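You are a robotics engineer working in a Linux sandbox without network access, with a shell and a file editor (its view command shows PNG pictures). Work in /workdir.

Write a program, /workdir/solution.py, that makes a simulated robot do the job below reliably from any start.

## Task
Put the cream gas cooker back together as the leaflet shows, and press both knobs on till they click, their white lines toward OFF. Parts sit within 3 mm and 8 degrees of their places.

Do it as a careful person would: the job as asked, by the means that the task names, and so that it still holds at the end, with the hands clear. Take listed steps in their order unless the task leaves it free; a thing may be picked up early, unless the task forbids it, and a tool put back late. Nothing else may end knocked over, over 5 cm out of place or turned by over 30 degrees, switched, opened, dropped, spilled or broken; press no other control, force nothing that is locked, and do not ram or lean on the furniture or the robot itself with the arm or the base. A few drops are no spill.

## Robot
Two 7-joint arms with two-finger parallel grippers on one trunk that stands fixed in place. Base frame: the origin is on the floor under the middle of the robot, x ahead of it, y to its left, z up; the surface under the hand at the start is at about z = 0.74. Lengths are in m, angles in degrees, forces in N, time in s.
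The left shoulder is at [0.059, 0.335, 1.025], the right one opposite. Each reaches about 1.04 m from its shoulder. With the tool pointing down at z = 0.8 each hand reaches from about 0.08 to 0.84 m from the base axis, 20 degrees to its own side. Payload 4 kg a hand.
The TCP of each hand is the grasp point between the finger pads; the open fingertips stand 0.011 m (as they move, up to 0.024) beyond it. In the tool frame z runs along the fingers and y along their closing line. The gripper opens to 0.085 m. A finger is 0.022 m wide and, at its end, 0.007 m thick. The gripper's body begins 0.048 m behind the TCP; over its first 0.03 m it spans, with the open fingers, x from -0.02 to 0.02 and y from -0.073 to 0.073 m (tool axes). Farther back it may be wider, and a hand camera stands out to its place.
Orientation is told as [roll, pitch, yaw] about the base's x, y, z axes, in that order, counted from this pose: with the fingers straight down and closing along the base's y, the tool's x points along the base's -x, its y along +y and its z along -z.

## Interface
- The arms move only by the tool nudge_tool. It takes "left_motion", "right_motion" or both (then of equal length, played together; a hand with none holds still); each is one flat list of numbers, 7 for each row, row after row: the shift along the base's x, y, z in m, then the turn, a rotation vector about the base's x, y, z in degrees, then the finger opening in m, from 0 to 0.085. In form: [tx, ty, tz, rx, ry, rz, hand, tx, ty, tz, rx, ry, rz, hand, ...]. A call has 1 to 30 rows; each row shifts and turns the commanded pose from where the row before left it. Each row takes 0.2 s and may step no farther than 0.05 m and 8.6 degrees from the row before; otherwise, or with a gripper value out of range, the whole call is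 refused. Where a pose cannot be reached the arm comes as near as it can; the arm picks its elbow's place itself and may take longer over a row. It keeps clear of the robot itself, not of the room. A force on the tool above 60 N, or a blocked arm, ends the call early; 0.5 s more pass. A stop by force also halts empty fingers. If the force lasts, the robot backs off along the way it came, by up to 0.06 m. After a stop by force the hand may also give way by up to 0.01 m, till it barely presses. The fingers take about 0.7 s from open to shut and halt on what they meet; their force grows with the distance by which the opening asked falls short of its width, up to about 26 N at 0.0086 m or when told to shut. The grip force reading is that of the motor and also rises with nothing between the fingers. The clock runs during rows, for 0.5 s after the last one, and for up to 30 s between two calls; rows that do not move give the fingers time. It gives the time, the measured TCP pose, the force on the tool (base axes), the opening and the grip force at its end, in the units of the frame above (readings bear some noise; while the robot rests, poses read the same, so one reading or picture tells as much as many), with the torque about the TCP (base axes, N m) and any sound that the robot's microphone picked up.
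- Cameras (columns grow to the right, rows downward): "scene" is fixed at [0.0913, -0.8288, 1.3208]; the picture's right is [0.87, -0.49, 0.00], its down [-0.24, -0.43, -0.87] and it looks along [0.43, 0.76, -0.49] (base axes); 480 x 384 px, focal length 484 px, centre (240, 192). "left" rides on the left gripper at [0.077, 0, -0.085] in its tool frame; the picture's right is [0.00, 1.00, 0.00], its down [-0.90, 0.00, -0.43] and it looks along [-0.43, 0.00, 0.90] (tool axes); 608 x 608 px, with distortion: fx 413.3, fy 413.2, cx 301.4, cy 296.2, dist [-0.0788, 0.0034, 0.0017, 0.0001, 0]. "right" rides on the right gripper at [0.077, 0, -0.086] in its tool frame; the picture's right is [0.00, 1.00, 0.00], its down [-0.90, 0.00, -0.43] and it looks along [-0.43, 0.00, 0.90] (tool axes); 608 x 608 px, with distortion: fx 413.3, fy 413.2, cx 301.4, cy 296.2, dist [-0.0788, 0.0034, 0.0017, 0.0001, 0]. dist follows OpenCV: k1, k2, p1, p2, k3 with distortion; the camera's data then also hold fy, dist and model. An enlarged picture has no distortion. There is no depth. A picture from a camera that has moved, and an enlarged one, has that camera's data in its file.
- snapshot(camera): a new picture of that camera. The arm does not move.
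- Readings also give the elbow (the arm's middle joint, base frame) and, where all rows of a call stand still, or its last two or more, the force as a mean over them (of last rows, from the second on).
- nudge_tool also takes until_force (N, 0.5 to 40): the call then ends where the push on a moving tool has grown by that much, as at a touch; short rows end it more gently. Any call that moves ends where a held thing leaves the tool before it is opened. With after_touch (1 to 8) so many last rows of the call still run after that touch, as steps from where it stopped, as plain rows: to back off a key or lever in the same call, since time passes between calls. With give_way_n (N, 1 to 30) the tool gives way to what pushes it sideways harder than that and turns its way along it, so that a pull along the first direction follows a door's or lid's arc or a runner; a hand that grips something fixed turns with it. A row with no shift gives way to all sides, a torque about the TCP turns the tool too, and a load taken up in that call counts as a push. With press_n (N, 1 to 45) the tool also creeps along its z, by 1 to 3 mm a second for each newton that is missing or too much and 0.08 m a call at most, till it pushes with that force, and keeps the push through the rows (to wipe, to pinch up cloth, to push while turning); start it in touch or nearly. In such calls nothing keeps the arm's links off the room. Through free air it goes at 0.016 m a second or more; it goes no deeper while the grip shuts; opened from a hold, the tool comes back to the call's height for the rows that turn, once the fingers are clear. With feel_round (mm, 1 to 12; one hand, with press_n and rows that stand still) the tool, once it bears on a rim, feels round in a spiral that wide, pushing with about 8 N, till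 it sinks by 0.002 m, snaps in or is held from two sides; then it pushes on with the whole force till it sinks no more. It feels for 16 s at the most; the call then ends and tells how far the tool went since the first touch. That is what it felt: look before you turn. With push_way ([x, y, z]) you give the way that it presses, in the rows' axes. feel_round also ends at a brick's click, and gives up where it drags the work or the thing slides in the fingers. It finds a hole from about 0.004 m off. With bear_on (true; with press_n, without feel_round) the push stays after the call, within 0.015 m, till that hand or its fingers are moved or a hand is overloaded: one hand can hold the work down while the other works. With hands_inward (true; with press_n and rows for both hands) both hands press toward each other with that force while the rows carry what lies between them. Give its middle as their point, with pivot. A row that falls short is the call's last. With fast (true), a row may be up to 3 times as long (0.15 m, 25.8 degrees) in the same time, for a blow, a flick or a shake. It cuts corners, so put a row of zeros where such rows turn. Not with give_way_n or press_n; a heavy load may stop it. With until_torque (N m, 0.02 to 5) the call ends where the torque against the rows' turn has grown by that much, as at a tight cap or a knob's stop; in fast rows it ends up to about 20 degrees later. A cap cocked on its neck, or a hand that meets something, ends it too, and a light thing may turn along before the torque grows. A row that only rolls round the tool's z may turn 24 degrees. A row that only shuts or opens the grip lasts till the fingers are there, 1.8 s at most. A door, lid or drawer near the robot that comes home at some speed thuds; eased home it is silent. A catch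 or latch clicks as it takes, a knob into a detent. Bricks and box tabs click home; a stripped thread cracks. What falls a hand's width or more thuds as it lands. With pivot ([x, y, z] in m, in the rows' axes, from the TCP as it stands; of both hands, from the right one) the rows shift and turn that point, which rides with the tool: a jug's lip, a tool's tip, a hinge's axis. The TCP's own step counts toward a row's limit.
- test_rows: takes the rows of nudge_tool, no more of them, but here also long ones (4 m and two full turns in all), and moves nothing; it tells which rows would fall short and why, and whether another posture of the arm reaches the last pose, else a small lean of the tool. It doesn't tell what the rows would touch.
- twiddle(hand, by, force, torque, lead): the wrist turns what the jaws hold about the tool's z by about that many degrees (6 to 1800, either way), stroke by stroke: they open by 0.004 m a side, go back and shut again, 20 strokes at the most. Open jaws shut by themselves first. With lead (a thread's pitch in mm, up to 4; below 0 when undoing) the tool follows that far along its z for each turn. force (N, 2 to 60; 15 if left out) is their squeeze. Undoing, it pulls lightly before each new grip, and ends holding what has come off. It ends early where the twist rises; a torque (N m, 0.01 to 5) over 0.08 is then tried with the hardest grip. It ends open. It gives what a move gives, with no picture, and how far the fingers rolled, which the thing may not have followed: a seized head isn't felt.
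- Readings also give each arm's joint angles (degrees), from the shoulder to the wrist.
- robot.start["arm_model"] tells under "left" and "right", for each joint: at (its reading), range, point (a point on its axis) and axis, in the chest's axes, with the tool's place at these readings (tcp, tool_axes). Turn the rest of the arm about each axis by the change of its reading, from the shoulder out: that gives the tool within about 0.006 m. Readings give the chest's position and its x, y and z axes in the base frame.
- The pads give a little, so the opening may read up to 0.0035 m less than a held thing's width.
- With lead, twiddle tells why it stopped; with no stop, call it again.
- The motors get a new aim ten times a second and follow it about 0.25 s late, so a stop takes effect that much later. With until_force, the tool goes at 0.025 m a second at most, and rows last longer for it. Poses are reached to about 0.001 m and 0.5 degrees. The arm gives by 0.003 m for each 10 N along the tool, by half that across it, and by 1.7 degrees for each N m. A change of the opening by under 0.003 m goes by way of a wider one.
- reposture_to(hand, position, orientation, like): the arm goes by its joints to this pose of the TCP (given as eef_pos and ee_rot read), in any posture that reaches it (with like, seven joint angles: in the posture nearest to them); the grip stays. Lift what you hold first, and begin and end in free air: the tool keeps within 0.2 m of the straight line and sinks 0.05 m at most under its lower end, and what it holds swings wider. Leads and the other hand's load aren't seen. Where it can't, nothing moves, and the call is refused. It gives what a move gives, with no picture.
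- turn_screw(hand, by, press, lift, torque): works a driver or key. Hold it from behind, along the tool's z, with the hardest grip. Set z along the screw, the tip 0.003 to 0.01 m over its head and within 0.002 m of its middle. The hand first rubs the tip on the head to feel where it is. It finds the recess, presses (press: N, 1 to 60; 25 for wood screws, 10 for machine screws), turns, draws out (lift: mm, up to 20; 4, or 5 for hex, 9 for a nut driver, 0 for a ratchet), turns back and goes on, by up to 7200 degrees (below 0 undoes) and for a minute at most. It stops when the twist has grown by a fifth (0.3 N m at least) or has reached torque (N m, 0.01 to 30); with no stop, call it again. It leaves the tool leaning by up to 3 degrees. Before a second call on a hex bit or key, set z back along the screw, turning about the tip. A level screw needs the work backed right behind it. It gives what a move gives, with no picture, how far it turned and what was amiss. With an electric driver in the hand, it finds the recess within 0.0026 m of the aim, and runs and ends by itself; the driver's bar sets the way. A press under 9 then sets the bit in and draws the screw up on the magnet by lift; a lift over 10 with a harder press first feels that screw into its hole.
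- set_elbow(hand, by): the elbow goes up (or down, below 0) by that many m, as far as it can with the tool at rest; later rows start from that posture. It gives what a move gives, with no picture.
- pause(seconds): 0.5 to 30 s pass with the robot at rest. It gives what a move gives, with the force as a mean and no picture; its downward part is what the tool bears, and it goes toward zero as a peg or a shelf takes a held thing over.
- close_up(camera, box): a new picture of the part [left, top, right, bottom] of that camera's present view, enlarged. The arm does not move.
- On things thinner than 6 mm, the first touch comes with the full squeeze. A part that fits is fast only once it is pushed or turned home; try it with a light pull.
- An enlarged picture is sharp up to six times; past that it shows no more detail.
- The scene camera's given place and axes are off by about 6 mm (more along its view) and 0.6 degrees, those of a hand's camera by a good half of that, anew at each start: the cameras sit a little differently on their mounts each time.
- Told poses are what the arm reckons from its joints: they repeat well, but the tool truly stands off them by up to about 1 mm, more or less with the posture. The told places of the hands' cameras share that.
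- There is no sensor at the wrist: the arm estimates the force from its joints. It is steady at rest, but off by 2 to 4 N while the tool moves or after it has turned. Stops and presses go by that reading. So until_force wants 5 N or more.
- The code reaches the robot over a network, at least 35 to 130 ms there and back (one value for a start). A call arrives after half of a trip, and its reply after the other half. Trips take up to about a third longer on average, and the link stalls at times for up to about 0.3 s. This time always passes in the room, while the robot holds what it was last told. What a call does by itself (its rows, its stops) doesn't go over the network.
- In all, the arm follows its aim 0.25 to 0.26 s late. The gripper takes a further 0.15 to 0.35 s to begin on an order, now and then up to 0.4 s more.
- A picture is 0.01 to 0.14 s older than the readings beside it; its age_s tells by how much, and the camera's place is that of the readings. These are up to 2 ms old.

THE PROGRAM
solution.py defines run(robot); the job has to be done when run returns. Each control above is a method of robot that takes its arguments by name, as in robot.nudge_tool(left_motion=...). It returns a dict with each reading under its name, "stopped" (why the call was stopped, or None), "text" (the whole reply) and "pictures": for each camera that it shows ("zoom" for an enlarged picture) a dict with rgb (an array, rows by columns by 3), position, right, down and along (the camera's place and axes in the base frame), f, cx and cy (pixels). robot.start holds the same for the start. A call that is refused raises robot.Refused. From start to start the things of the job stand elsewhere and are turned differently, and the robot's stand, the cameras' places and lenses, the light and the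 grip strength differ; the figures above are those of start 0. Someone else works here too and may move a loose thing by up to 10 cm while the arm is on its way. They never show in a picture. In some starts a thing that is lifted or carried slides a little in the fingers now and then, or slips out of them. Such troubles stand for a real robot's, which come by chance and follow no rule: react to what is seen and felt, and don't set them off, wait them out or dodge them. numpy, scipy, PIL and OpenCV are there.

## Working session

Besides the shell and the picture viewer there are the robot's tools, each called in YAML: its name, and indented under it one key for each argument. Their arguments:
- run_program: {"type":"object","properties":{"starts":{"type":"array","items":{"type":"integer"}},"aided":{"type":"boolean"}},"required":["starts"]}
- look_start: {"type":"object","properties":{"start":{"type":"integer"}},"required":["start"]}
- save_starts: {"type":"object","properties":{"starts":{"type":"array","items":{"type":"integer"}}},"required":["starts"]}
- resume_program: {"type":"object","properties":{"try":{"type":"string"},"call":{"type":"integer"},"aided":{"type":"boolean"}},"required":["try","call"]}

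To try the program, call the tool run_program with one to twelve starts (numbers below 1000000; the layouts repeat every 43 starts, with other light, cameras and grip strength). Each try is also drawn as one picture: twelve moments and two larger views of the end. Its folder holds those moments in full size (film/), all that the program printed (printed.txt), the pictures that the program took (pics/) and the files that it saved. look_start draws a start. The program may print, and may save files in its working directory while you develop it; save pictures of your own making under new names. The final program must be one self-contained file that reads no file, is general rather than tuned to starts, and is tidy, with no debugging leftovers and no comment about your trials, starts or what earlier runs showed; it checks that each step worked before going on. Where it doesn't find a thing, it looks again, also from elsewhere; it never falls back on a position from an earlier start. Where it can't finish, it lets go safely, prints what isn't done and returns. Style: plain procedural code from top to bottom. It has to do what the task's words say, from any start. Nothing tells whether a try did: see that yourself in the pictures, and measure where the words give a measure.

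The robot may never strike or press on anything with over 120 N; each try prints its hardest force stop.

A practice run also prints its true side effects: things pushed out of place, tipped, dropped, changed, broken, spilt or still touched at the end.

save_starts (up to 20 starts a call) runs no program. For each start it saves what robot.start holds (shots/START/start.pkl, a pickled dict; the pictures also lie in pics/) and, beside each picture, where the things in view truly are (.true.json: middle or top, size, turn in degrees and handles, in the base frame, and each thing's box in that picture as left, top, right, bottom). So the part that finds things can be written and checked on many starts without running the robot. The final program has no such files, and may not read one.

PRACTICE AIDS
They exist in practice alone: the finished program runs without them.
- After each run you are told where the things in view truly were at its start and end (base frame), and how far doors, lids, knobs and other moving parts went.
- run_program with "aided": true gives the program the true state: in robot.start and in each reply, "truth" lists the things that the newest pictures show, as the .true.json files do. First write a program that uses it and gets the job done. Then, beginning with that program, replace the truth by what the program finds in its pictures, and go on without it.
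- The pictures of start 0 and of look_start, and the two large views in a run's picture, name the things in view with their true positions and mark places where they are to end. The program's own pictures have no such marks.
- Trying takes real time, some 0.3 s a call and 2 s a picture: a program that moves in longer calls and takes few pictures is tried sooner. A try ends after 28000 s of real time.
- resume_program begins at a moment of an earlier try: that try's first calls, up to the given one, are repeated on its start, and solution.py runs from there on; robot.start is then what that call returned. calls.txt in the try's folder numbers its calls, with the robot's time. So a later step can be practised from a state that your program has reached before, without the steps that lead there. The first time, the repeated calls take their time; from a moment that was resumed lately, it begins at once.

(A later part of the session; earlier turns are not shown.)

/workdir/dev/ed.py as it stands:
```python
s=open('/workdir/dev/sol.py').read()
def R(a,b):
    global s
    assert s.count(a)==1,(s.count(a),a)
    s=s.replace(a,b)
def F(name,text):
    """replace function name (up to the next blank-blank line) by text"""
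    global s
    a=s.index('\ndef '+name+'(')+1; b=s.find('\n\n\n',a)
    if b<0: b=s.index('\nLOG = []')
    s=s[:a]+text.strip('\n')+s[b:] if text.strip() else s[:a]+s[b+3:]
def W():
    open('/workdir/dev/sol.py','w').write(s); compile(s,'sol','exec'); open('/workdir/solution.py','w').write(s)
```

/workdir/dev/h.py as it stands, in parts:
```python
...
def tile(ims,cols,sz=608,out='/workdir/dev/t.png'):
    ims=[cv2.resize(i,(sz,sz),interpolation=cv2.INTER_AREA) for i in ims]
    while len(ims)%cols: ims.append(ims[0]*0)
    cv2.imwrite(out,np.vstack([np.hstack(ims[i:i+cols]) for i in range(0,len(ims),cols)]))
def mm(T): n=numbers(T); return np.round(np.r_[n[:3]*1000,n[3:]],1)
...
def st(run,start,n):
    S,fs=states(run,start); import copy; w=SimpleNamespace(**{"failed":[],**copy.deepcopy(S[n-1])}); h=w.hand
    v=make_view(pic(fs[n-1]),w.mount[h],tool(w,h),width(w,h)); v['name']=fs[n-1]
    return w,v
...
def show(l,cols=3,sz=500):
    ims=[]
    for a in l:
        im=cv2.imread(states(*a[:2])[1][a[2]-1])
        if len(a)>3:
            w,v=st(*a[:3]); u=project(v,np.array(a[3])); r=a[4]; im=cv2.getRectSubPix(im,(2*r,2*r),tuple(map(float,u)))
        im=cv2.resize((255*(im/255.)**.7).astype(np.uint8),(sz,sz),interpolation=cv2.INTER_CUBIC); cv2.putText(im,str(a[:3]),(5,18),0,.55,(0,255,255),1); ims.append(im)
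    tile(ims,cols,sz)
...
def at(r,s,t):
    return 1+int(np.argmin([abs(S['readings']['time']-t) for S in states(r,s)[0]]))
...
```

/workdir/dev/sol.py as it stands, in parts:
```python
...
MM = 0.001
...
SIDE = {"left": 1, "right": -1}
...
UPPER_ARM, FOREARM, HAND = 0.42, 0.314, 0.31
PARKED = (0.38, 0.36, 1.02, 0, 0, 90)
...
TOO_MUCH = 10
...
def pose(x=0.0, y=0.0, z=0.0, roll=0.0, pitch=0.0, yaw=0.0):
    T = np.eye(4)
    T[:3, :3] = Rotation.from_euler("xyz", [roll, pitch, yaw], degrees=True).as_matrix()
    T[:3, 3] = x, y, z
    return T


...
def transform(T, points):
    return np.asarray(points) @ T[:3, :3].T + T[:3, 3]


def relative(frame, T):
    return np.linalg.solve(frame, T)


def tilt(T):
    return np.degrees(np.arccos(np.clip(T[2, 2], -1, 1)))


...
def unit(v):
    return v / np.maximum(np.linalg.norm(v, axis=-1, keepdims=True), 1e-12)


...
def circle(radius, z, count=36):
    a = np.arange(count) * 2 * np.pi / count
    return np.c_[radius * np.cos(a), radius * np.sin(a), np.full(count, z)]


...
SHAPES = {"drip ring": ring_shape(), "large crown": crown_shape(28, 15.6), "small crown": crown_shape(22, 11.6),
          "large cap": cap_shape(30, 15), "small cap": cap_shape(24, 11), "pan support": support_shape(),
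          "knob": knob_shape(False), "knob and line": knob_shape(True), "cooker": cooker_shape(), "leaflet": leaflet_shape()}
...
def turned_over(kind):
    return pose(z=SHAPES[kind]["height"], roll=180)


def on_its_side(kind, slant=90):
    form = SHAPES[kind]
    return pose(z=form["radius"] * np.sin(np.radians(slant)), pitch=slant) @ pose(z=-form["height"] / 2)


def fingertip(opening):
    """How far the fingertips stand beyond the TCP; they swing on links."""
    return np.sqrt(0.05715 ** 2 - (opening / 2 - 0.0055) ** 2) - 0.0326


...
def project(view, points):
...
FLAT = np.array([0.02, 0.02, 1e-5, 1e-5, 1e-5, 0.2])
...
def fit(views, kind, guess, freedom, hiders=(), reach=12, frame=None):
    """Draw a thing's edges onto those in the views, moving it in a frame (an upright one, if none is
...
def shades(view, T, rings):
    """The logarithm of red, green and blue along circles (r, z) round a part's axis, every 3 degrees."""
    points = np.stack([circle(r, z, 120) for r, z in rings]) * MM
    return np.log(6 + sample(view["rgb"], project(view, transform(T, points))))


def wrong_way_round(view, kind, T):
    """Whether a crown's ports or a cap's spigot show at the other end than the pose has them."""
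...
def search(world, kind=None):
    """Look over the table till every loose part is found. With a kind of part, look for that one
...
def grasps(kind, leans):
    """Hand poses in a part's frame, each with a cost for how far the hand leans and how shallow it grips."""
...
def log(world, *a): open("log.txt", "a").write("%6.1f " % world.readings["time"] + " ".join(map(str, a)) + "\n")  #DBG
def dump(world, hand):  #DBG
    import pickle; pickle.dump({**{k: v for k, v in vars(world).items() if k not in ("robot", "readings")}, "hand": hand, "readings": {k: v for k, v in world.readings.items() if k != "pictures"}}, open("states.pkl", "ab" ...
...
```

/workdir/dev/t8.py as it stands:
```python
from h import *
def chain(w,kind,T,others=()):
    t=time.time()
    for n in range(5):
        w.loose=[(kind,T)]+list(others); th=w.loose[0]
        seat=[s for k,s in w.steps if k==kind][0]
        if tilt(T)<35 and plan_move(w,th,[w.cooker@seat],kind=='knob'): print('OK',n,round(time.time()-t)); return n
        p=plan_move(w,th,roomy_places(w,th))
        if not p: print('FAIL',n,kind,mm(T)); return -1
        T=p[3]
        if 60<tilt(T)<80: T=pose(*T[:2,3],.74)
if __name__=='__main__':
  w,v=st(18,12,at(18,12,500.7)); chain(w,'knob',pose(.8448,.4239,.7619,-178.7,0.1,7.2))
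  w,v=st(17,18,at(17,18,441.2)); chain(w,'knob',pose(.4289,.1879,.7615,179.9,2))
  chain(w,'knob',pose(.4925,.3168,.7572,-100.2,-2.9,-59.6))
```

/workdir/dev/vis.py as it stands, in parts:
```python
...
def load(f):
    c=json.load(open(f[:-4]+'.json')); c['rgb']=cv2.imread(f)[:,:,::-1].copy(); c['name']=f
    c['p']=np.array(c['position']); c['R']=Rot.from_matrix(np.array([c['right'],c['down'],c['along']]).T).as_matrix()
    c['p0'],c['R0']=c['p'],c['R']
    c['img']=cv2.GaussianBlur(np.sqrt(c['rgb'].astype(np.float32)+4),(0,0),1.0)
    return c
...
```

```bash
cd /workdir/dev; python3 -c "
from ed import *
W()"; python3 sm.py 19 19 | uniq | cut -c1-190 > o1.txt; awk '/^==/{p=($2=="019_start25"||$2=="019_start28")} p' o1.txt | head -90
```

```text
== 019_start28 plans 20 pics 75 search 38 Not done: right small cap, left large cap, left pan support, right pan support, right knob, left knob;
 103.0 !! DROPPED drip ring 0 [462.8 -206.4 866.3 0.4 0.1 -6.4]
 108.8   NEW drip ring [452.0 -230.7 740 0 0 0]
 162.6   GONE drip ring [474.1 289.2 740 0 0 -3.2]
 162.6   NEW drip ring [528.2 293.3 740 0 0 -1.8]
 189.2   HELD drip ring [0.7 -0.7 -2.8 -0.7 -0.2 -0.1] 0.77 0.7
 224.9 !! DROPPED small crown 0 [453.4 452.1 870.9 -6.6 -6.6 -7.8]
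 231.8   NEW small crown [438.6 466.1 740 0 0 -3.8]
 290.1 !! DROPPED large crown 0 [401.1 -96.9 867.4 8.6 -8.1 -0.5]
 301.4   NEW large crown [406.7 -87.2 740 0 0 0]
 365.5 !! DROPPED small cap 0 [736.5 -112.5 866.9 -1.7 -2.9 -1.6]
 379.2 !! stray small cap [857.8 -224.9 808.4 178.9 85.7 15.2] 94 0.41 -11.8
 389.6   NEW small cap [718.1 -118.3 756.0 -180 0 -0.1]
 389.6 PLAN small cap [718.1 -118.3 756.0 -180 0 -0.1] 10 False
 404.0   NEW small cap [718.7 -118.3 756.0 -180 0 0.2]
 404.0 PLAN small cap [718.7 -118.3 756.0 -180 0 0.2] 10 False
 416.1 !! stray small cap [833.6 -217.4 820.8 -0.6 11.7 -40.8] 12 0.37 -1.5
 426.8   NEW small cap [718.1 -118.2 756.0 -180 0 0.2]
 426.8 PLAN small cap [718.1 -118.2 756.0 -180 0 0.2] 10 False
 443.7 !! stray small cap [326.1 -57.8 757.7 8.9 87.9 83.6] 88 0.25 -6.0
 447.3   NEW small cap [718.2 -118.4 756.0 -180 0 0.2]
 447.3 PLAN small cap [718.2 -118.4 756.0 -180 0 0.2] 10 False
 460.9   NEW small cap [718.3 -118.4 756.0 -180 0 0.1]
 460.9 PLAN small cap [718.3 -118.4 756.0 -180 0 0.1] 10 False
 476.0 !! stray small cap [330.6 -58.6 764.5 177.1 86.1 -106.8] 94 0.19 -0.4
 479.6   NEW small cap [719.0 -118.2 756.0 -180 0 0]
 479.6 PLAN small cap [719.0 -118.2 756.0 -180 0 0] 10 False
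 493.4   NEW small cap [718.2 -118.3 756.0 -180 0 0]
 493.4 PLAN small cap [718.2 -118.3 756.0 -180 0 0] 10 False
 506.2   NEW small cap [717.9 -118.4 756.0 -180 0 0.3]
 506.2 PLAN small cap [717.9 -118.4 756.0 -180 0 0.3] 10 False
 519.3   NEW small cap [718.3 -118.2 756.0 -180 0 0.1]
 519.3 PLAN small cap [718.3 -118.2 756.0 -180 0 0.1] 10 False
 532.5   NEW small cap [716.2 -117.5 740 0 0 0.3]
 539.2 PLAN small cap [718.1 -118.9 756.0 -180 0 0] 10 False
== 019_start25 plans 23 pics 62 search 18 Not done: left large cap, left pan support, right pan support, right knob, left knob;
  95.5 !! DROPPED drip ring 0 [390.4 -256.4 862.5 -4.9 -4.7 16.2]
 102.3   NEW drip ring [382.9 -252.3 740 0 0 0]
 205.2 !! DROPPED small crown 0 [349.2 85.6 867.1 10.7 -8.0 2.5]
 214.5   NEW small crown [339.0 94.0 740 0 0 0]
 271.7 !! DROPPED large crown 0 [649.3 -410.6 866.9 4.9 4.4 4.7]
 277.3   NEW large crown [655.1 -415.6 740 0 0 3.2]
 332.3 !! DROPPED small cap 0 [398.7 -443.4 866.3 1.8 1.4 -1.2]
 339.2   NEW small cap [482.4 -446.9 740 0 0 0.8]
 344.5 PLAN small cap [483.7 -449.3 756.0 -180 0 0.9] 3.44 False right [484.6 -439.8 767.5 0 -45.0 -94.9] [720.5 -358.0 767.8 0 59.0 90]
 376.1   HELD small cap [1.4 -0.4 -2.6 0 -0.2 0.1] 1.0 0.8
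 397.8   NEW small cap [719.3 -358.0 740 0 0 0]
 455.1 !! DROPPED large cap 0 [491.6 426.1 866.9 -4.3 1.6 -2.0]
 460.4   NEW large cap [539.1 386.8 756.0 180 0 1.0]
 460.4 PLAN large cap [539.1 386.8 756.0 180 0 1.0] 10 False
 464.0   NEW large cap [539.5 386.5 756.0 180 0 -0.5]
 464.0 PLAN large cap [539.5 386.5 756.0 180 0 -0.5] 10 False
 466.9   NEW large cap [539.2 387.0 756.0 180 0 -0.9]
 466.9 PLAN large cap [539.2 387.0 756.0 180 0 -0.9] 10 False
 469.2   NEW large cap [539.2 386.9 756.0 180 0 0]
 469.2 PLAN large cap [539.2 386.9 756.0 180 0 0] 4.51 False left [545.3 382.0 765.7 0 -45.0 141.9] [462.8 361.6 772.4 0 59.0 -80]
 484.5 !! stopped on the way down [546.3 382.4 787.0 0.2 -44.9 142.0]
 484.5 PLAN large cap [539.2 386.9 756.0 180 0 0] 7.51 False left [545.3 382.0 765.7 0 -45.0 141.9] [462.8 361.6 772.4 0 59.0 -80]
 495.8 !! stopped on the way down [545.9 382.9 784.5 -0.2 -44.0 141.7]
 495.8 PLAN large cap [539.2 386.9 756.0 180 0 0] 10 False
 504.1   NEW large cap [538.7 387.1 756.0 180 0 1.2]
 504.1 PLAN large cap [538.7 387.1 756.0 180 0 1.2] 10 False
 506.8   NEW large cap [538.7 387.2 756.0 180 0 -0.4]
 506.8 PLAN large cap [538.7 387.2 756.0 180 0 -0.4] 10 False
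 509.5   NEW large cap [538.7 387.2 756.0 180 0 1.8]
 509.5 PLAN large cap [538.7 387.2 756.0 180 0 1.8] 10 False
 512.1   NEW large cap [538.7 387.2 756.0 180 0 -0.6]
 512.1 PLAN large cap [538.7 387.2 756.0 180 0 -0.6] 10 False
 514.8   NEW large cap [538.7 387.2 756.0 180 0 -0.7]
 514.8 PLAN large cap [538.7 387.2 756.0 180 0 -0.7] 10 False
```

```bash
cd /workdir/dev; awk '/^==/{p=($2=="019_start17"||$2=="019_start19"||$2=="019_start26")} p' o1.txt | grep -v "HOB\|NEW" | awk '/^==/{q=0;print} /DROPPED knob/{q=1} q' | cut -c1-175| head -120
```

```text
== 019_start17 plans 34 pics 127 search 25 Not done: left knob;
 667.7 !! DROPPED knob 0 [654.5 -404.8 866.9 -1.5 -5.9 156.6]
 682.4 !! stray knob [626.8 -356.5 761.2 179.4 0.7 -1.0] 179 0.9 -1.0
 689.4 !! stray knob [626.8 -356.4 761.4 179.7 0.2 -5.9] 180 0.91 -0.7
 689.4 PLAN knob [626.8 -356.4 761.4 179.7 0.2 -5.9] 4.41 False right [623.3 -349.4 769.3 -0.4 -30.2 -63.0] [585.1 -341.6 763.8 0 60 100]
 708.9 !! refused it found no way there; nothing moved [585.1 -341.6 890.5 0 60 100]
 751.7 !! stray knob [588.2 -349.2 755.3 -93.5 89.1 -173.1] 90 0.96 -0.7
 758.6 !! stray knob [588.6 -349.3 755.1 89.2 82.9 8.9] 90 0.91 -0.9
 758.6 PLAN knob [588.6 -349.3 755.1 89.2 82.9 8.9] 5.68 False right [590.4 -360.1 770.7 0 0.1 99.7] [588.5 -340.3 771.6 0 0 -90]
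 808.4 !! stray knob [588.1 -350.8 755.3 91.0 61.4 -177.6] 90 0.79 -0.7
 815.1 !! stray knob [587.9 -350.8 755.5 92.5 81.4 -176.9] 90 0.84 -0.5
 815.1 PLAN knob [587.9 -350.8 755.5 92.5 81.4 -176.9] 1.71 False right [587.5 -321.4 764.9 0 52.4 90.6] [586.7 -350.8 769.4 0 -38.0 -80]
 848.5   HELD knob [4.8 0.3 -3.1 -4.0 2.1 39.8] 0.49 0.86
 919.9 !! DROPPED knob 0 [822.9 445.1 869.0 -1.1 -8.9 30.9]
 935.3 !! stray knob [951.3 476.4 762.9 -179.5 1.0 -1.5] 179 0.98 0.6
 936.5 !! stray knob [951.6 476.6 762.6 -179.7 0.8 -3.2] 179 0.95 0.4
 936.5 PLAN knob [951.6 476.6 762.6 -179.7 0.8 -3.2] 10 False
 945.2 !! stray knob [951.7 476.8 762.5 -179.1 0.6 -3.2] 179 0.93 0.2
 946.4 !! stray knob [951.8 476.8 762.3 -178.8 0.6 -6.8] 179 0.94 0
 946.4 PLAN knob [951.8 476.8 762.3 -178.8 0.6 -6.8] 10 False
 953.3 !! stray knob [951.8 477.1 762.2 -178.8 -0.2 -6.7] 179 0.97 -0.1
 954.4 !! stray knob [952.0 477.2 762.2 -178.9 0.5 -10.2] 179 0.93 0
 954.4 PLAN knob [952.0 477.2 762.2 -178.9 0.5 -10.2] 10 False
 961.1 !! stray knob [952.1 477.2 761.9 -179.1 0.1 -5.3] 179 0.96 -0.3
 962.3 !! stray knob [952.1 477.0 762.1 -178.5 0.5 4.1] 178 0.93 -0.3
 962.3 PLAN knob [952.1 477.0 762.1 -178.5 0.5 4.1] 10 False
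 969.0 !! stray knob [952.1 476.9 762.0 -178.5 0.4 -3.1] 178 0.97 -0.3
 970.1 !! stray knob [952.0 476.9 762.1 -179.0 0.2 -4.8] 179 0.98 -0.1
 970.1 PLAN knob [952.0 476.9 762.1 -179.0 0.2 -4.8] 10 False
 975.9 !! stray knob [951.5 476.6 762.7 -178.9 1.0 3.8] 179 0.94 0.3
 977.0 !! stray knob [951.7 476.7 762.5 -179.2 1.0 0.4] 179 0.94 0.2
 977.0 PLAN knob [951.7 476.7 762.5 -179.2 1.0 0.4] 10 False
 982.7 !! stray knob [951.8 477.0 762.1 -179.0 -0.1 -4.2] 179 0.96 -0.1
 983.8 !! stray knob [951.8 477.0 762.2 -179.1 0.1 -11.6] 179 0.94 0
 983.8 PLAN knob [951.8 477.0 762.2 -179.1 0.1 -11.6] 10 False
 989.8 !! stray knob [951.5 476.5 762.8 -178.4 0.4 11.3] 178 0.94 0.5
 990.9 !! stray knob [951.6 476.6 762.7 -178.5 0.7 19.6] 178 0.95 0.4
 990.9 PLAN knob [951.6 476.6 762.7 -178.5 0.7 19.6] 10 False
 996.7 !! stray knob [952.0 477.1 761.7 -178.6 0.5 0.4] 179 0.95 -0.6
 997.8 !! stray knob [952.2 477.2 761.7 -178.7 0.5 6.1] 179 0.94 -0.6
 997.8 PLAN knob [952.2 477.2 761.7 -178.7 0.5 6.1] 10 False
1003.7 !! stray knob [951.9 476.8 762.3 -178.6 1.4 0] 178 0.94 -0.1
1005.2 !! stray knob [951.7 477.1 762.3 -179.7 0.6 -6.2] 179 0.98 0.2
1005.2 PLAN knob [951.7 477.1 762.3 -179.7 0.6 -6.2] 10 False
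1012.0 !! stray knob [951.7 476.8 762.2 -179.7 0.8 -5.9] 179 0.94 0
1013.2 !! stray knob [951.8 476.9 762.2 -179.2 0.9 -13.4] 179 0.96 -0.1
1013.2 PLAN knob [951.8 476.9 762.2 -179.2 0.9 -13.4] 10 False
== 019_start19 plans 36 pics 124 search 32 Not done: left knob;
 754.1 !! DROPPED knob 0 [443.8 -366.6 866.9 -3.5 -2.7 -112.5]
 789.8   PRESS [477.3 -32.7 825.5 -0.1 0 10.2] [-1.3, -1.8, 3.8] ['snap']
 793.4 PLAN knob [691.2 54.3 740 0 0 62.6] 10 True
 793.4 PLAN knob [691.2 54.3 740 0 0 62.6] 4.28 False left [695.7 54.5 778.6 0 0 2.6] [591.3 333.4 778.6 0 0 90]
 823.0 !! DROPPED knob 0 [694.9 78.9 866.6 4.1 -8.4 67.7]
 842.3 !! stray knob [705.7 22.5 757.2 -91.9 68.1 45.1] 91 0.56 1.2
 851.4 !! stray knob [699.8 29.1 761.7 177.5 -5.1 40.2] 174 0.56 -1.5
 851.4 PLAN knob [699.8 29.1 761.7 177.5 -5.1 40.2] 10 False
 865.1 !! stray knob [700.2 29.9 762.2 177.0 -2.4 4.3] 176 0.97 -0.7
 874.3 !! stray knob [700.2 29.7 762.1 178.5 -2.9 3.4] 177 0.98 -0.6
 874.3 PLAN knob [700.2 29.7 762.1 178.5 -2.9 3.4] 10 False
 887.9 !! stray knob [700.5 30.1 762.0 175.6 2.1 -2.0] 175 0.95 -1.1
 897.2 !! stray knob [700.2 29.4 761.6 179.9 -1.3 -2.1] 179 0.98 -0.7
 897.2 PLAN knob [700.2 29.4 761.6 179.9 -1.3 -2.1] 10 False
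 910.7 !! stray knob [700 29.9 760.9 177.0 0.9 -2.2] 177 0.97 -1.8
 920 !! stray knob [700.1 29.8 761.3 178.9 2.9 0.8] 177 0.98 -1.4
 920 PLAN knob [700.1 29.8 761.3 178.9 2.9 0.8] 10 False
 933.4 !! stray knob [700 29.7 761.9 177.1 -0.2 1.2] 177 0.97 -0.7
 942.6 !! stray knob [700.2 29.6 761.7 177.2 0.1 1.0] 177 0.98 -0.9
 942.6 PLAN knob [700.2 29.6 761.7 177.2 0.1 1.0] 10 False
 956.0 !! stray knob [700.1 29.7 761.9 177.6 -0.4 1.1] 178 0.96 -0.7
 965.1 !! stray knob [700.2 29.6 761.6 177.5 -0.5 -6.3] 177 0.99 -0.9
 965.1 PLAN knob [700.2 29.6 761.6 177.5 -0.5 -6.3] 10 False
 977.7 !! stray knob [700.1 29.8 762.0 179.7 -2.7 3.2] 177 0.99 -0.6
 986.7 !! stray knob [700.1 29.7 762.1 -179.0 -2.4 7.5] 177 0.99 -0.5
 986.7 PLAN knob [700.1 29.7 762.1 -179.0 -2.4 7.5] 10 False
 998.9 !! stray knob [700 30 762.8 176.4 -0.6 1.5] 176 1.0 0
1007.6 !! stray knob [700 29.7 762.3 178.1 -2.9 7.9] 177 1.0 -0.5
1007.6 PLAN knob [700 29.7 762.3 178.1 -2.9 7.9] 10 False
1019.3 !! stray knob [700.1 30 761.7 176.8 0 -10] 177 1.0 -1.0
1028.0 !! stray knob [700 29.8 761.6 178.9 -0.8 -4.9] 179 0.98 -0.7
1028.0 PLAN knob [700 29.8 761.6 178.9 -0.8 -4.9] 10 False
1039.6 !! stray knob [700.3 29.9 762.2 177.7 1.8 1.0] 177 0.95 -0.5
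1048.7 !! stray knob [700.3 29.8 761.9 177.4 0.5 -1.0] 177 0.97 -0.7
1048.7 PLAN knob [700.3 29.8 761.9 177.4 0.5 -1.0] 10 False
1061.5 !! stray knob [700.1 29.9 762.2 177.2 -1.1 1.0] 177 0.97 -0.4
1070.5 !! stray knob [700.1 29.9 762.1 177.6 -1.9 2.2] 177 0.99 -0.5
1070.5 PLAN knob [700.1 29.9 762.1 177.6 -1.9 2.2] 10 False
== 019_start26 plans 19 pics 89 search 17 
 584.9 !! DROPPED knob 0 [452.9 -394.7 867.8 1.1 -14.9 -93.9]
 598.7   GONE knob [400.5 -422.6 740 0 0 -144.0]
 610.5 !! stray knob [393.8 -425.0 757.7 174.2 79.1 -160.1] 101 0.88 -1.1
 616.9 !! stray knob [394.0 -425.3 756.9 -99.5 2.8 -63.7] 99 0.86 -1.4
 616.9 PLAN knob [394.0 -425.3 756.9 -99.5 2.8 -63.7] 2.48 False right [421.3 -411.6 761.5 0 61.5 26.7] [579.4 -370.9 769.4 0 -38.0 -90]
 654.9   HELD knob [-2.0 0.2 -2.0 -4.0 1.9 5.0] 0.74 0.75
 734.2 !! DROPPED knob 0 [775.1 386.0 866.1 7.0 0.2 67.3]
 775.0   DOWN [-0.3 -0.2 8.7 -0.1 0.1 0.3] [-2.0, 2.2, -1.2] True []
 782.4   DOWN [-0.2 0 8.5 0.1 0 -0.2] [-1.1, 0, 0.2] True []
 790.8   DOWN [-0.9 -0.2 9.3 0 0.1 0.1] [-1.5, 0.7, -1.0] True []
```

```bash
cd /workdir/dev; awk '/^==/{p=($2=="019_start27")} p' o1.txt | grep -v "HOB" | cut -c1-175| head -70; grep -A45 "734.2 !! DROPPED" /workdir/runs/019_start26/log.txt | grep -v " at \|pic" | cut -c1-150
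```

```text
== 019_start27 plans 18 pics 310 search 233 Not done: left knob;
 136.8   DOWN [-0.3 0.3 6.1 0 -0.3 -0.1] [-0.7, 1.0, -0.1] True []
 139.2   HELD drip ring [0.8 -0.6 -6.2 -2.1 -0.2 0.1] 0.76 0.63
 172.7 !! DROPPED small crown 0 [495.3 353.5 866.8 4.9 2.0 -9.3]
 178.0   NEW small crown [489.0 367.3 740 0 0 -3.1]
 239.8 !! DROPPED large crown 0 [535.0 -399.7 867.4 -3.4 -8.1 -3.5]
 246.0   NEW large crown [506.3 -395.8 740 0 0 1.1]
 266.4   | stopped in row 7 (right hand): the held thing left the tool; the commanded pose is now the measured one [506.3 -396.8 891.5 0 4.8 -108.9]
 271.7   NEW large crown [509.9 -397.3 740 0 0 2.2]
 329.5 !! DROPPED small cap 0 [733.6 -184.8 867.0 -2.1 -0.6 0.8]
 343.1 !! stray small cap [871.4 -128.4 813.7 -41.6 85.6 105.6] 87 0.53 -4.9
 358.3 !! stray small cap [874.2 -117.0 813.3 174.0 86.1 11.9] 94 0.43 -6.8
 368.2   NEW small cap [656.5 -203.8 740 0 0 -0.1]
 389.2   HELD small cap [0.3 1.5 -3.2 -4.5 0.5 -0.5] 0.66 0.7
 395.4   DOWN [-0.2 -0.1 4.8 -0.1 -0.2 0.1] [-0.2, -0.8, 0.3] True []
 397.5   HELD small cap [4.7 1.2 -5.3 -0.1 7.3 0.4] 0.95 0.72
 399.5   HELD small cap [3.4 0.4 -5.9 -3.4 -0.3 0.6] 0.68 0.7
 401.3   HELD small cap [0 -0.5 -2.8 4.5 0.3 0.1] 0.67 0.68
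 407.9   DOWN [0.4 0.3 5.3 0 0 0.3] [-1.4, -1.0, -0.3] True []
 410.1   HELD small cap [0.1 -0.4 -2.9 4.5 0.5 0] 0.68 0.7
 416.5   DOWN [0.2 0 5.2 0.4 -0.2 0] [0.7, 0.1, -0.8] True []
 418.6   HELD small cap [2.9 0 -5.9 -3.0 0 0] 0.77 0.7
 421.0   HELD small cap [2.3 1.2 -5.8 -2.5 0 0] 0.74 0.71
 431.2   SEATED? small cap [-1.8 -0.3 0.3 0 0 -0.2] 0.29 1.0
 439.9 !! stray small cap [638.2 -83.7 835.8 -179.5 -2.0 0.5] 178 0.99 -0.5
 447.6 !! stray small cap [638.2 -83.7 836.7 -178.5 -0.6 -3.3] 178 0.94 -0.2
 447.6 PLAN small cap [638.2 -83.7 836.7 -178.5 -0.6 -3.3] 2.39 False right [635.7 -76.1 849.1 1.3 -36.7 -74.3] [500.5 337.7 766.5 0 66.0 -90]
 468.9 !! refused it found no way there; nothing moved [420 417.7 973.4 0 66.0 -90]
 473.1 !! refused it found no way there; nothing moved [420 417.7 973.4 0 66.0 -90]
 473.1 !! refused it found no way there; nothing moved [334.7 386.3 952.8 2.5 55.4 -63.1]
 500.1   NEW small cap [501.6 336.4 740 0 0 0]
 552.5 !! DROPPED large cap 0 [610.2 416.6 867.5 1.7 -9.9 -4.5]
 559.0   GONE knob [737.9 412.8 740 0 0 36.7]
 559.0   NEW large cap [703.0 429.4 740 0 0 0.6]
 559.0   NEW knob [815.9 397.2 740 0 0 -17.7]
 578.8   HELD large cap [7.2 -0.2 -2.8 -0.2 5.3 0] 0.82 0.75
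 585.3   DOWN [0.9 0.6 4.8 0 -0.4 -0.3] [-1.0, -0.2, 0.4] True []
 587.5   HELD large cap [1.4 -0.1 -0.2 0.1 6.4 0] 0.81 0.7
 647.3 !! DROPPED pan support 0 [709.8 -350.4 864.1 0 4.0 19.2]
 655.7   NEW pan support [695.0 -364.9 740 0 0 19.0]
 708.3 !! DROPPED knob 0 [489.7 -475.5 866.5 -0.6 -1.5 7.7]
 807.1   HELD knob [-0.7 -0.9 -1.1 0.1 -0.8 -5.0] 0.97 0.8
 814.7   PRESS [525.4 -84.5 828.3 -0.3 -11.5 45.2] [-1.4, 4.3, 4.4] ['snap']
1705.6 !! stray knob [623.1 62.0 799.6 173.7 87.4 42.7] 93 0.37 -10
1798.1 !! stray knob [625.0 66.6 829.7 139.9 88.0 12.5] 92 0.24 -6.0
 734.2 !! DROPPED knob 0 [775.1 386.0 866.1 7.0 0.2 67.3]
 735.8 SEARCH ['knob']
 743.6     loc knob [824.5 442.5 740.0 -0.0 -0.0 74.4] 0.92 1.0 True
 743.6   NEW knob [824.5 442.5 740.0 -0.0 -0.0 74.4]
 743.6 PLAN knob [824.5 442.5 740.0 -0.0 -0.0 74.4] 1.92 True left [821.1 437.7 770.0 -0.0 -22.0 54.4] [521.2 84.6 828.0 0.0 -22.0 -20.0]
 751.7     loc knob [823.9 441.4 740.0 -0.0 -0.0 73.6] 0.97 1.0 True
 756.6     loc knob [823.7 441.3 740.0 -0.0 -0.0 73.2] 0.86 1.0 True
 762.3   GRIP knob [0.3 0.0 -0.3 0.1 -0.2 0.1] 0.0319 35.9 [0.0, 0.4, 0.2]
 770.0   HELD knob [-0.3 -0.2 0.5 -0.1 -0.1 0.3] 0.96 0.79
 770.0   HOB [-0.5 0.1 -0.0 -0.1 -0.2 0.1] 0.77 0.29
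 775.0   DOWN [-0.3 -0.2 8.7 -0.1 0.1 0.3] [-2.0, 2.2, -1.2] True []
 777.3   HELD knob [-0.5 -0.1 -0.1 -0.0 -0.2 0.4] 0.97 0.8
 777.3   HOB [-0.5 0.0 -0.4 -0.1 -0.2 0.1] 0.79 0.28
 782.4   DOWN [-0.2 0.0 8.5 0.1 0.0 -0.2] [-1.1, 0.0, 0.2] True []
 785.7   HELD knob [-0.0 -0.2 -0.4 -0.1 0.0 0.2] 0.98 0.8
 785.7   HOB [-0.5 0.1 -0.3 -0.1 -0.2 0.1] 0.75 0.29
 790.8   DOWN [-0.9 -0.2 9.3 0.0 0.1 0.1] [-1.5, 0.7, -1.0] True []
 793.0   HELD knob [0.0 -0.4 0.1 -0.1 -0.3 0.4] 0.97 0.78
 793.0   HOB [-0.4 0.1 -0.3 -0.1 -0.2 0.1] 0.77 0.28
 799.8   | heard: snap
 799.8   DOWN [1.3 0.0 0.5 -0.1 0.0 0.0] [3.9, -1.1, -2.0] True ['snap']
 804.3   HOB [-0.3 -0.1 -0.3 -0.1 -0.2 0.1] 0.77 0.23
 804.3   SEATED? knob [-0.3 0.1 -0.1 0.0 -0.0 0.1] 0.91 1.0
```

```bash
cd /workdir/dev; grep -A14 "368.2   NEW" /workdir/runs/019_start27/log.txt | cut -c1-150; cat > t10.py <<'E'
from h import *
n=at(19,27,368.2); P=(.6565,-.2038,.756); n2=at(19,28,532.5); n3=at(19,25,339.2)
L=[(19,27,n,P,45),(19,27,n+1,P,90),(19,27,n+2,P,110),(19,28,n2,(.718,-.118,.756),45),(19,25,n3,(.483,-.448,.756),45),(19,25,n3+1,(.483,-.448,.756),90)]
show(L,3,330)
for a in L:
    w,v=st(*a[:3]); kind='small cap'; form=SHAPES[kind]
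    for G in (pose(*a[3][:2],.74),pose(*a[3][:2],.74)@turned_over(kind)):
        T,m,s=fit([v],kind,G,FLAT,[]); eye=relative(T,v['pose'])[:3,3]
        light = shades(v, T, [(form["spigot"] / MM + r, 16 * (eye[2] > 0)) for r in range(-7, 4)])
        light = light[..., :2].reshape(11, 12, -1).mean(2)
        edge = abs(light[2:-2] - (light[:-4] + light[4:]) / 2).mean(1)
        print(a[:3],mm(T)[:3],round(m,2),round(s,2),round(unit(eye)[2],2),np.int32(edge*1000),wrong_way_round(v,kind,T))
E
python3 t10.py
```

```text
 368.2   NEW small cap [656.5 -203.8 740.0 0.0 -0.0 -0.1]
 368.2 PLAN small cap [656.5 -203.8 740.0 0.0 -0.0 -0.1] 0.29 True right [656.5 -203.8 766.0 0.0 0.0 -90.1] [640.5 -83.7 840.0 0.0 -0.0 -70.0]
 374.3   at right [656.5 -203.8 892.0 0.0 0.0 -90.1] J [11 48 -1 61  1 70 77]
 374.3   pic 42 right 0.0664
 374.3     loc small cap [655.9 -203.0 740.0 0.0 0.0 0.2] 0.66 0.8 True
 379.3   pic 43 right 0.0664
 385.8   GRIP small cap [-0.1 0.3 0.2 -0.1 -0.0 0.2] 0.0476 28.6 [0.4, 0.8, -0.1]
 389.2   at right [640.5 -83.7 893.2 0.0 -0.0 -70.0] J [22 51  0 54  0 74 86]
 389.2   pic 44 right 0.0476
 389.2   HELD small cap [0.3 1.5 -3.2 -4.5 0.5 -0.5] 0.66 0.7
 389.2   HOB [0.1 -0.1 0.0 -0.1 0.1 -0.0] 0.91 0.34
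 395.4   DOWN [-0.2 -0.1 4.8 -0.1 -0.2 0.1] [-0.2, -0.8, 0.3] True []
 397.5   at right [638.0 -84.1 896.2 4.4 -0.5 -70.0] J [23 47  0 62  1 66 86]
 397.5   pic 45 right 0.0476
 397.5   HELD small cap [4.7 1.2 -5.3 -0.1 7.3 0.4] 0.95 0.72
(19, 27, 41) [ 656.5 -203.8  740. ] 0.88 1.0 0.93 [100 141  94 175 281 185 123] False
(19, 27, 41) [ 655.2 -205.4  756. ] 0.89 1.0 -0.93 [ 23  85 166 122 140 259 179] False
(19, 27, 42) [ 655.9 -203.   740. ] 0.54 1.0 0.96 [ 86 100  32 104 141 113 141] False
(19, 27, 42) [ 655.6 -205.   756. ] 0.86 1.0 -0.95 [ 16  36  88 109  76 121 174] False
(19, 27, 43) [ 656.3 -201.8  740. ] 0.38 1.0 0.91 [ 71  53  48  62 102  87  88] False
(19, 27, 43) [ 655.8 -205.1  756. ] 0.67 1.0 -0.88 [ 26  16  80  76 122  73 135] False
(19, 28, 74) [ 716.2 -117.5  740. ] 0.99 1.0 0.92 [ 97 121  70 182 292 149 136] False
(19, 28, 74) [ 718.4 -118.2  756. ] 0.92 1.0 -0.91 [ 24  87 159  90 126 229 179] False
(19, 25, 38) [ 482.2 -446.9  740. ] 0.8 1.0 0.92 [ 57  45  57 113 142  86  93] False
(19, 25, 38) [ 483.4 -449.2  756. ] 0.88 1.0 -0.91 [ 29  60  90  60  66  91 133] False
(19, 25, 39) [ 484.2 -446.6  740. ] 0.51 1.0 0.92 [108  75  76  74 126 134  81] False
(19, 25, 39) [ 483.8 -449.3  756. ] 0.8 1.0 -0.91 [ 42  56 135 106  94  96 127] False
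```

View /workdir/dev/t.png

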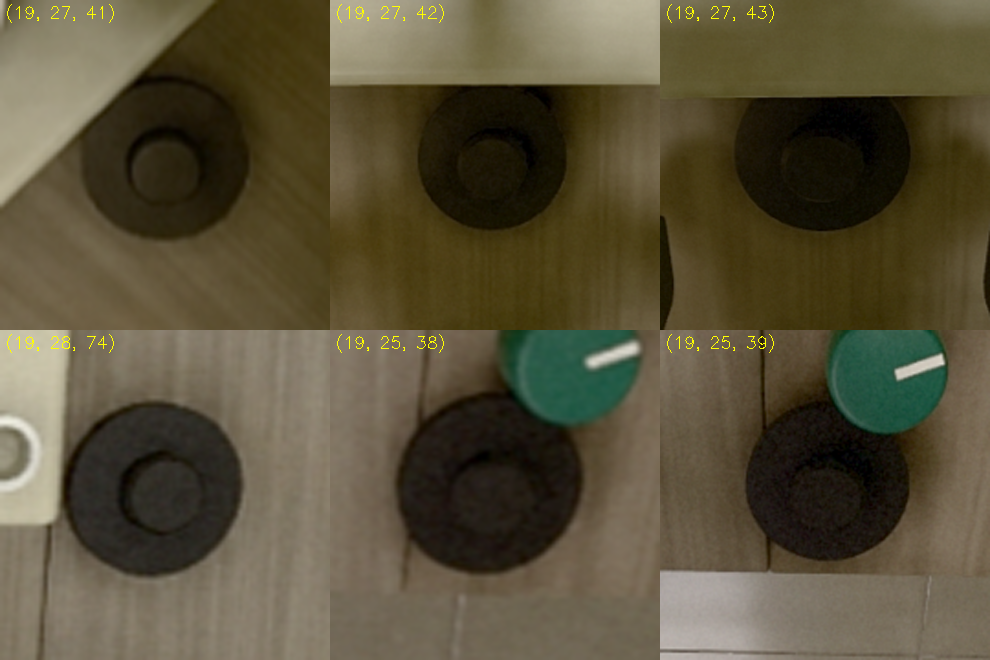

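```bash
cd /workdir/dev; cat > t10.py <<'E'
from h import *
import os
D=[]
for d in sorted(glob.glob('/workdir/runs/01[6-9]_*'))[int(sys.argv[1])::2]:
    r,s=int(d.split('/')[-1][:3]),int(d.split('start')[1]); n=0; seen=set()
    for l in open(d+'/log.txt'):
        if '  pic' in l: n+=1
        m=re.search(r'loc (\w+ cap) \[(.*?)\] (\S+) (\S+) True',l)
        if m and float(m.group(3))>.62 and (n,m.group(1)) not in seen:
            seen.add((n,m.group(1)))
            w,v=st(r,s,n); T=pose(*(np.array(m.group(2).split(),float)*[.001,.001,.001,1,1,1]))
            u=project(v,T[:3,3]); x0,y0=np.maximum(np.int32(u)-130,0)
            vv=dict(pose=v['pose'],dist=v['dist'],focal=v['focal'],centre=v['centre']-(x0,y0),rgb=v['rgb'][y0:y0+260,x0:x0+260].copy())
            D.append((r,s,n,m.group(1),T,vv))
pickle.dump(D,open(f'D{sys.argv[1]}.pkl','wb')); print(len(D))
E
(python3 t10.py 0 & python3 t10.py 1; wait); cat > t11.py <<'E'
from h import *
D=pickle.load(open('D0.pkl','rb'))+pickle.load(open('D1.pkl','rb'))
R=[]
for r,s,n,kind,T,v in D:
    form=SHAPES[kind]; eye=relative(T,v['pose'])[:3,3]
    light = shades(v, T, [(form["spigot"] / MM + x, 22.5 * (eye[2] > 0)) for x in range(-8, 6)])
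    light = light[..., :2].reshape(14, 12, -1).mean(2)
    e = abs(light[2:-2] - (light[:-4] + light[4:]) / 2)
    R.append((e[3:].max(0).mean(),e[0].mean(),np.median(e[3:].max(0)),tilt(T),(r,s,n,kind[0]),T,v))
ims=[]
R.sort(key=lambda r:r[2]-1.5*r[1])
sc=np.array([r[2]-1.5*r[1] for r in R]); print(np.int32(sc*1000)[-130:]); print(''.join('X' if r[3]>90 else '.' for r in R[-130:]))
k=min(i for i,r in enumerate(R) if r[3]>90)
for r in R[k-22:k+10]:
    v=r[6]; P=project(v,transform(r[5],circle(.034,.01))); c=P.mean(0); h=int(np.ptp(P,axis=0).max())
    im=cv2.resize(cv2.getRectSubPix(np.uint8(255*(v['rgb'][:,:,::-1]/255)**.5),(h,h),tuple(map(float,c))),(120,120)); cv2.putText(im,'%d %d %s'%(r[2]*1000,r[1]*1000,'X' if r[3]>90 else ''),(2,12),0,.4,(0,255,255)); ims.append(im)
tile(ims,8,120)
E
python3 t11.py
```

```text
170
171
[  7   7   7   7   7   8   8   8   8   8   9   9   9   9   9   9   9   9   9   9   9  10  10  10  10  10  11  11  11  11  11  11  11  11  11  11  11  11  11  11  12  12
  12  12  12  12  13  13  13  13  13  13  13  13  14  14  14  15  15  15  15  15  15  16  16  16  17  17  18  18  18  19  19  19  19  21  21  21  22  23  23  23  24  24
  24  24  29  29  31  32  40  43  59  82  85 106 114 116 123 127 136 137 164 184 186 187 199 207 216 223 225 228 233 233 233 237 238 242 243 245 246 246 246 253 255 256
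 258 275 341 404]
...............................................................................................XXXXX.XXXXXXXXXXXXX.X.XXXXX.XXXXXX.Traceback (most recent call last):
  File "/workdir/dev/t11.py", line 17, in <module>
    tile(ims,8,120)
    ~~~~^^^^^^^^^^^
  File "/workdir/dev/h.py", line 39, in tile
    cv2.imwrite(out,np.vstack([np.hstack(ims[i:i+cols]) for i in range(0,len(ims),cols)]))
                    ~~~~~~~~~^^^^^^^^^^^^^^^^^^^^^^^^^^^^^^^^^^^^^^^^^^^^^^^^^^^^^^^^^^^^
    return _nx.concatenate(arrs, 0, dtype=dtype, casting=casting)
           ~~~~~~~~~~~~~~~^^^^^^^^^^^^^^^^^^^^^^^^^^^^^^^^^^^^^^^
ValueError: need at least one array to concatenate
```

View /workdir/dev/t.png

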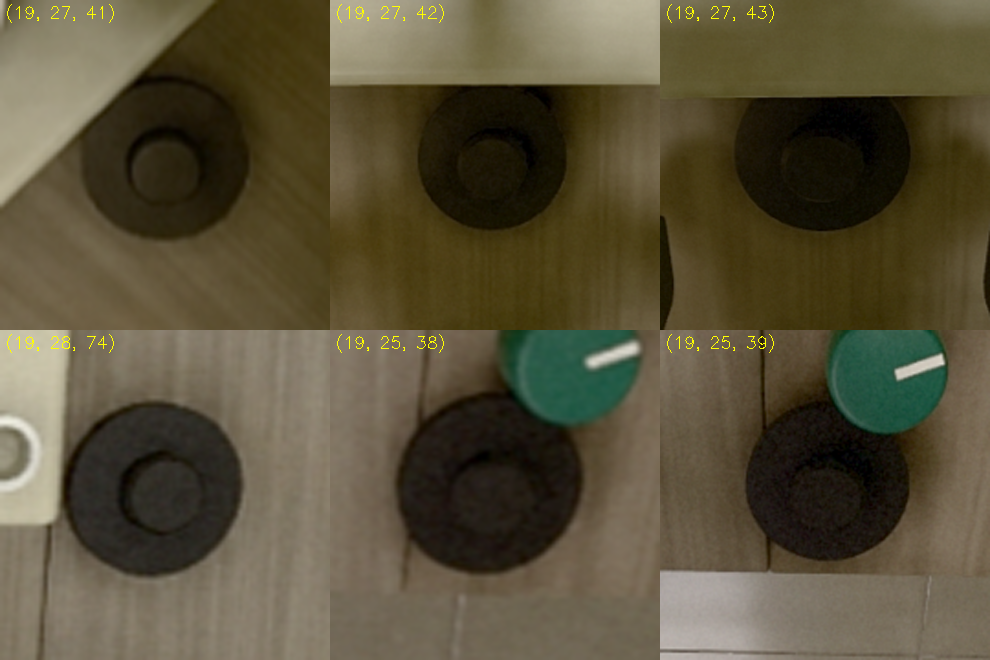

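```bash
cd /workdir/dev; sed -i 's/^for r in R\[k-22:k+10\]:/for r in [r for r in R[:-46] if r[3]>90]+R[-46:-26]+sorted([r for r in R[:-46] if r[3]<90],key=lambda r:-r[2])[:8]:/' t11.py; python3 t11.py | tail -1
```

```text
...............................................................................................XXXXX.XXXXXXXXXXXXX.X.XXXXX.XXXXXX.
```

View /workdir/dev/t.png

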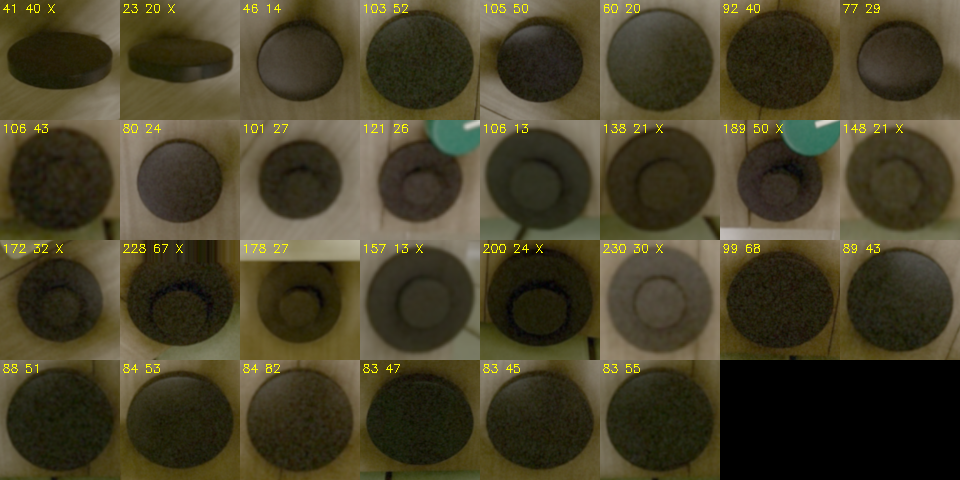

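```bash
cd /workdir/dev; cat > e.py <<'E'
from ed import *
R('''        light = shades(view, T, [(form["spigot"] / MM + r, 16 * (eye[2] > 0)) for r in range(-7, 4)])
        light = light[..., :2].reshape(11, 12, -1).mean(2)
        edge = abs(light[2:-2] - (light[:-4] + light[4:]) / 2).mean(1)
        return (edge[3:].max() > max(0.075, 3 * edge[0])) == (eye[2] > 0)
''','''        light = shades(view, T, [(form["spigot"] / MM + r, 22.5 * (eye[2] > 0)) for r in range(-8, 6)])
        light = light[..., :2].reshape(14, 12, -1).mean(2)
        edge = abs(light[2:-2] - (light[:-4] + light[4:]) / 2)
        return (np.median(edge[3:].max(0)) > 0.05 + 1.5 * edge[0].mean()) == (eye[2] > 0)
''')
R('[(-98, -62, -16, 16, 82), (-102, -62, -16, 16, 125)]','[(-102, -56, -21, 21, 78), (-106, -50, -21, 21, 125)]')
R('''    good = (spare > 0) & (SIDE[hand] * (poses[:, 1, 3] + HAND * poses[:, 1, 2]) > 0.22 - PARKED[1])
''','''    inward = -SIDE[hand] * poses[:, 1]
    good = (spare > 0) & (inward[:, 3] + np.maximum(HAND * inward[:, 2], -0.05) < PARKED[1] - 0.22)
''')
F('ways_to_move','''
def ways_to_move(kind, T):
    """Costs, grasps, and the poses in which they lay a part down. A part that is upside down goes on
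    its side, a cap so far that it tips upright, and one on its side is stood up; failing that, it is
    only shifted and turned round."""
    form = SHAPES[kind]
    plain = grasps(kind, (0, -5, 5, -12, 12, -22, 22, -32, 32))
    if tilt(T) < 35 or form["radius"] > 0.05:
        return [(cost, grasp, pose()) for cost, grasp in plain]
    slanted, rest = grasps(kind, (-22, -30, -38, -45, -52, -58)), on_its_side(kind, 76 if "cap" in kind else 90)
    if tilt(T) > 125:
        return ([(cost, turned_over(kind) @ grasp, rest) for cost, grasp in slanted]
                + [(4.5 + cost / 2, turned_over(kind) @ grasp, turned_over(kind)) for cost, grasp in plain])
    from_above = pose(0.008, 0, form["height"] / 2, pitch=-90) @ pose(z=fingertip(form["width"]))
    return ([(cost, grasp, pose()) for cost, grasp in slanted]
            + [(4.5 + abs(lean) / 30, from_above @ pose(pitch=lean, yaw=yaw), rest)
               for lean in (0, -15, 15, -30, 30) for yaw in (0, 180, 90, 270)])
''')
R('    if tilt(ways[-1][2]) > 85:\n','    if any(85 < tilt(rest) < 95 for _, _, rest in ways):\n')
R('onward * (tilt(rest) > 85)','onward * (85 < tilt(rest) < 95)')
R('np.minimum(onward, 3 if tilt(T) > 125 else TOO_MUCH)','np.minimum(onward, 1.5 if tilt(T) > 125 else TOO_MUCH)')
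W()
E
python3 e.py; cat > t10.py <<'E'
from t8 import *
for r,s,t,k,T in [(19,28,389.6,'small cap',pose(.7181,-.1183,.756,180)),(19,25,460.4,'large cap',pose(.5391,.3868,.756,180)),(19,19,865,'knob',pose(.7002,.0297,.762,180))]:
    w,v=st(r,s,at(r,s,t)); chain(w,k,T,[o for o in w.loose if o[0]!=k])
E
python3 t10.py
```

```text
PLAN small cap [718.1 -118.3 756.0 180.0 -0.0 0.0] 4.84 False right [717.1 -117.7 766.8 -0.0 -5.0 -30.0] [431.7 -228.8 766.8 -0.0 -5.0 -70.0]
PLAN small cap [432.1 -229.9 756.0 180.0 -0.0 -70.0] 2.94 False right [427.3 -221.7 767.5 -0.0 -45.0 -60.0] [751.4 -69.9 767.8 0.0 59.0 -90.0]
PLAN small cap [751.4 -56.5 740.0 0.0 -0.0 0.0] 0.8 True right [749.2 -58.3 767.8 0.0 12.0 -140.0] [592.3 -35.0 841.8 0.0 12.0 -69.8]
OK 2 3
PLAN large cap [539.1 386.8 756.0 180.0 -0.0 0.0] 4.07 False left [545.0 383.4 766.3 -0.0 -38.0 150.0] [462.8 361.4 771.3 0.0 66.0 -80.0]
PLAN large cap [460.8 372.8 740.0 0.0 -0.0 0.0] 0.22 True left [460.8 372.8 763.5 0.0 -0.0 100.0] [539.9 83.5 837.5 0.0 -0.0 60.1]
OK 1 1
PLAN knob [700.2 29.7 762.0 180.0 -0.0 0.0] 6.67 False left [703.3 29.7 779.4 0.0 5.0 180.0] [591.9 325.8 779.4 -0.0 5.0 100.0]
PLAN knob [591.3 328.9 762.0 180.0 -0.0 100.0] 3.56 False left [596.3 334.9 769.9 -0.0 -30.0 -130.0] [691.8 409.5 763.8 0.0 60.0 -90.0]
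PLAN knob [691.8 417.5 756.0 0.0 90.0 90.0] 5.03 False left [691.8 428.5 771.6 0.0 -0.0 90.0] [591.7 408.9 771.6 0.0 -0.0 -110.0]
PLAN knob [595.4 419.3 756.0 0.0 90.0 -110.0] 1.64 False left [585.4 391.7 765.6 0.0 52.0 -110.0] [591.8 419.3 769.4 0.0 -38.0 90.0]
PLAN knob [591.8 428.9 740.0 0.0 -0.0 90.0] 0.25 True left [591.8 428.9 767.6 0.0 -0.0 110.0] [477.4 132.5 825.6 0.0 -0.0 19.7]
OK 4 8
```

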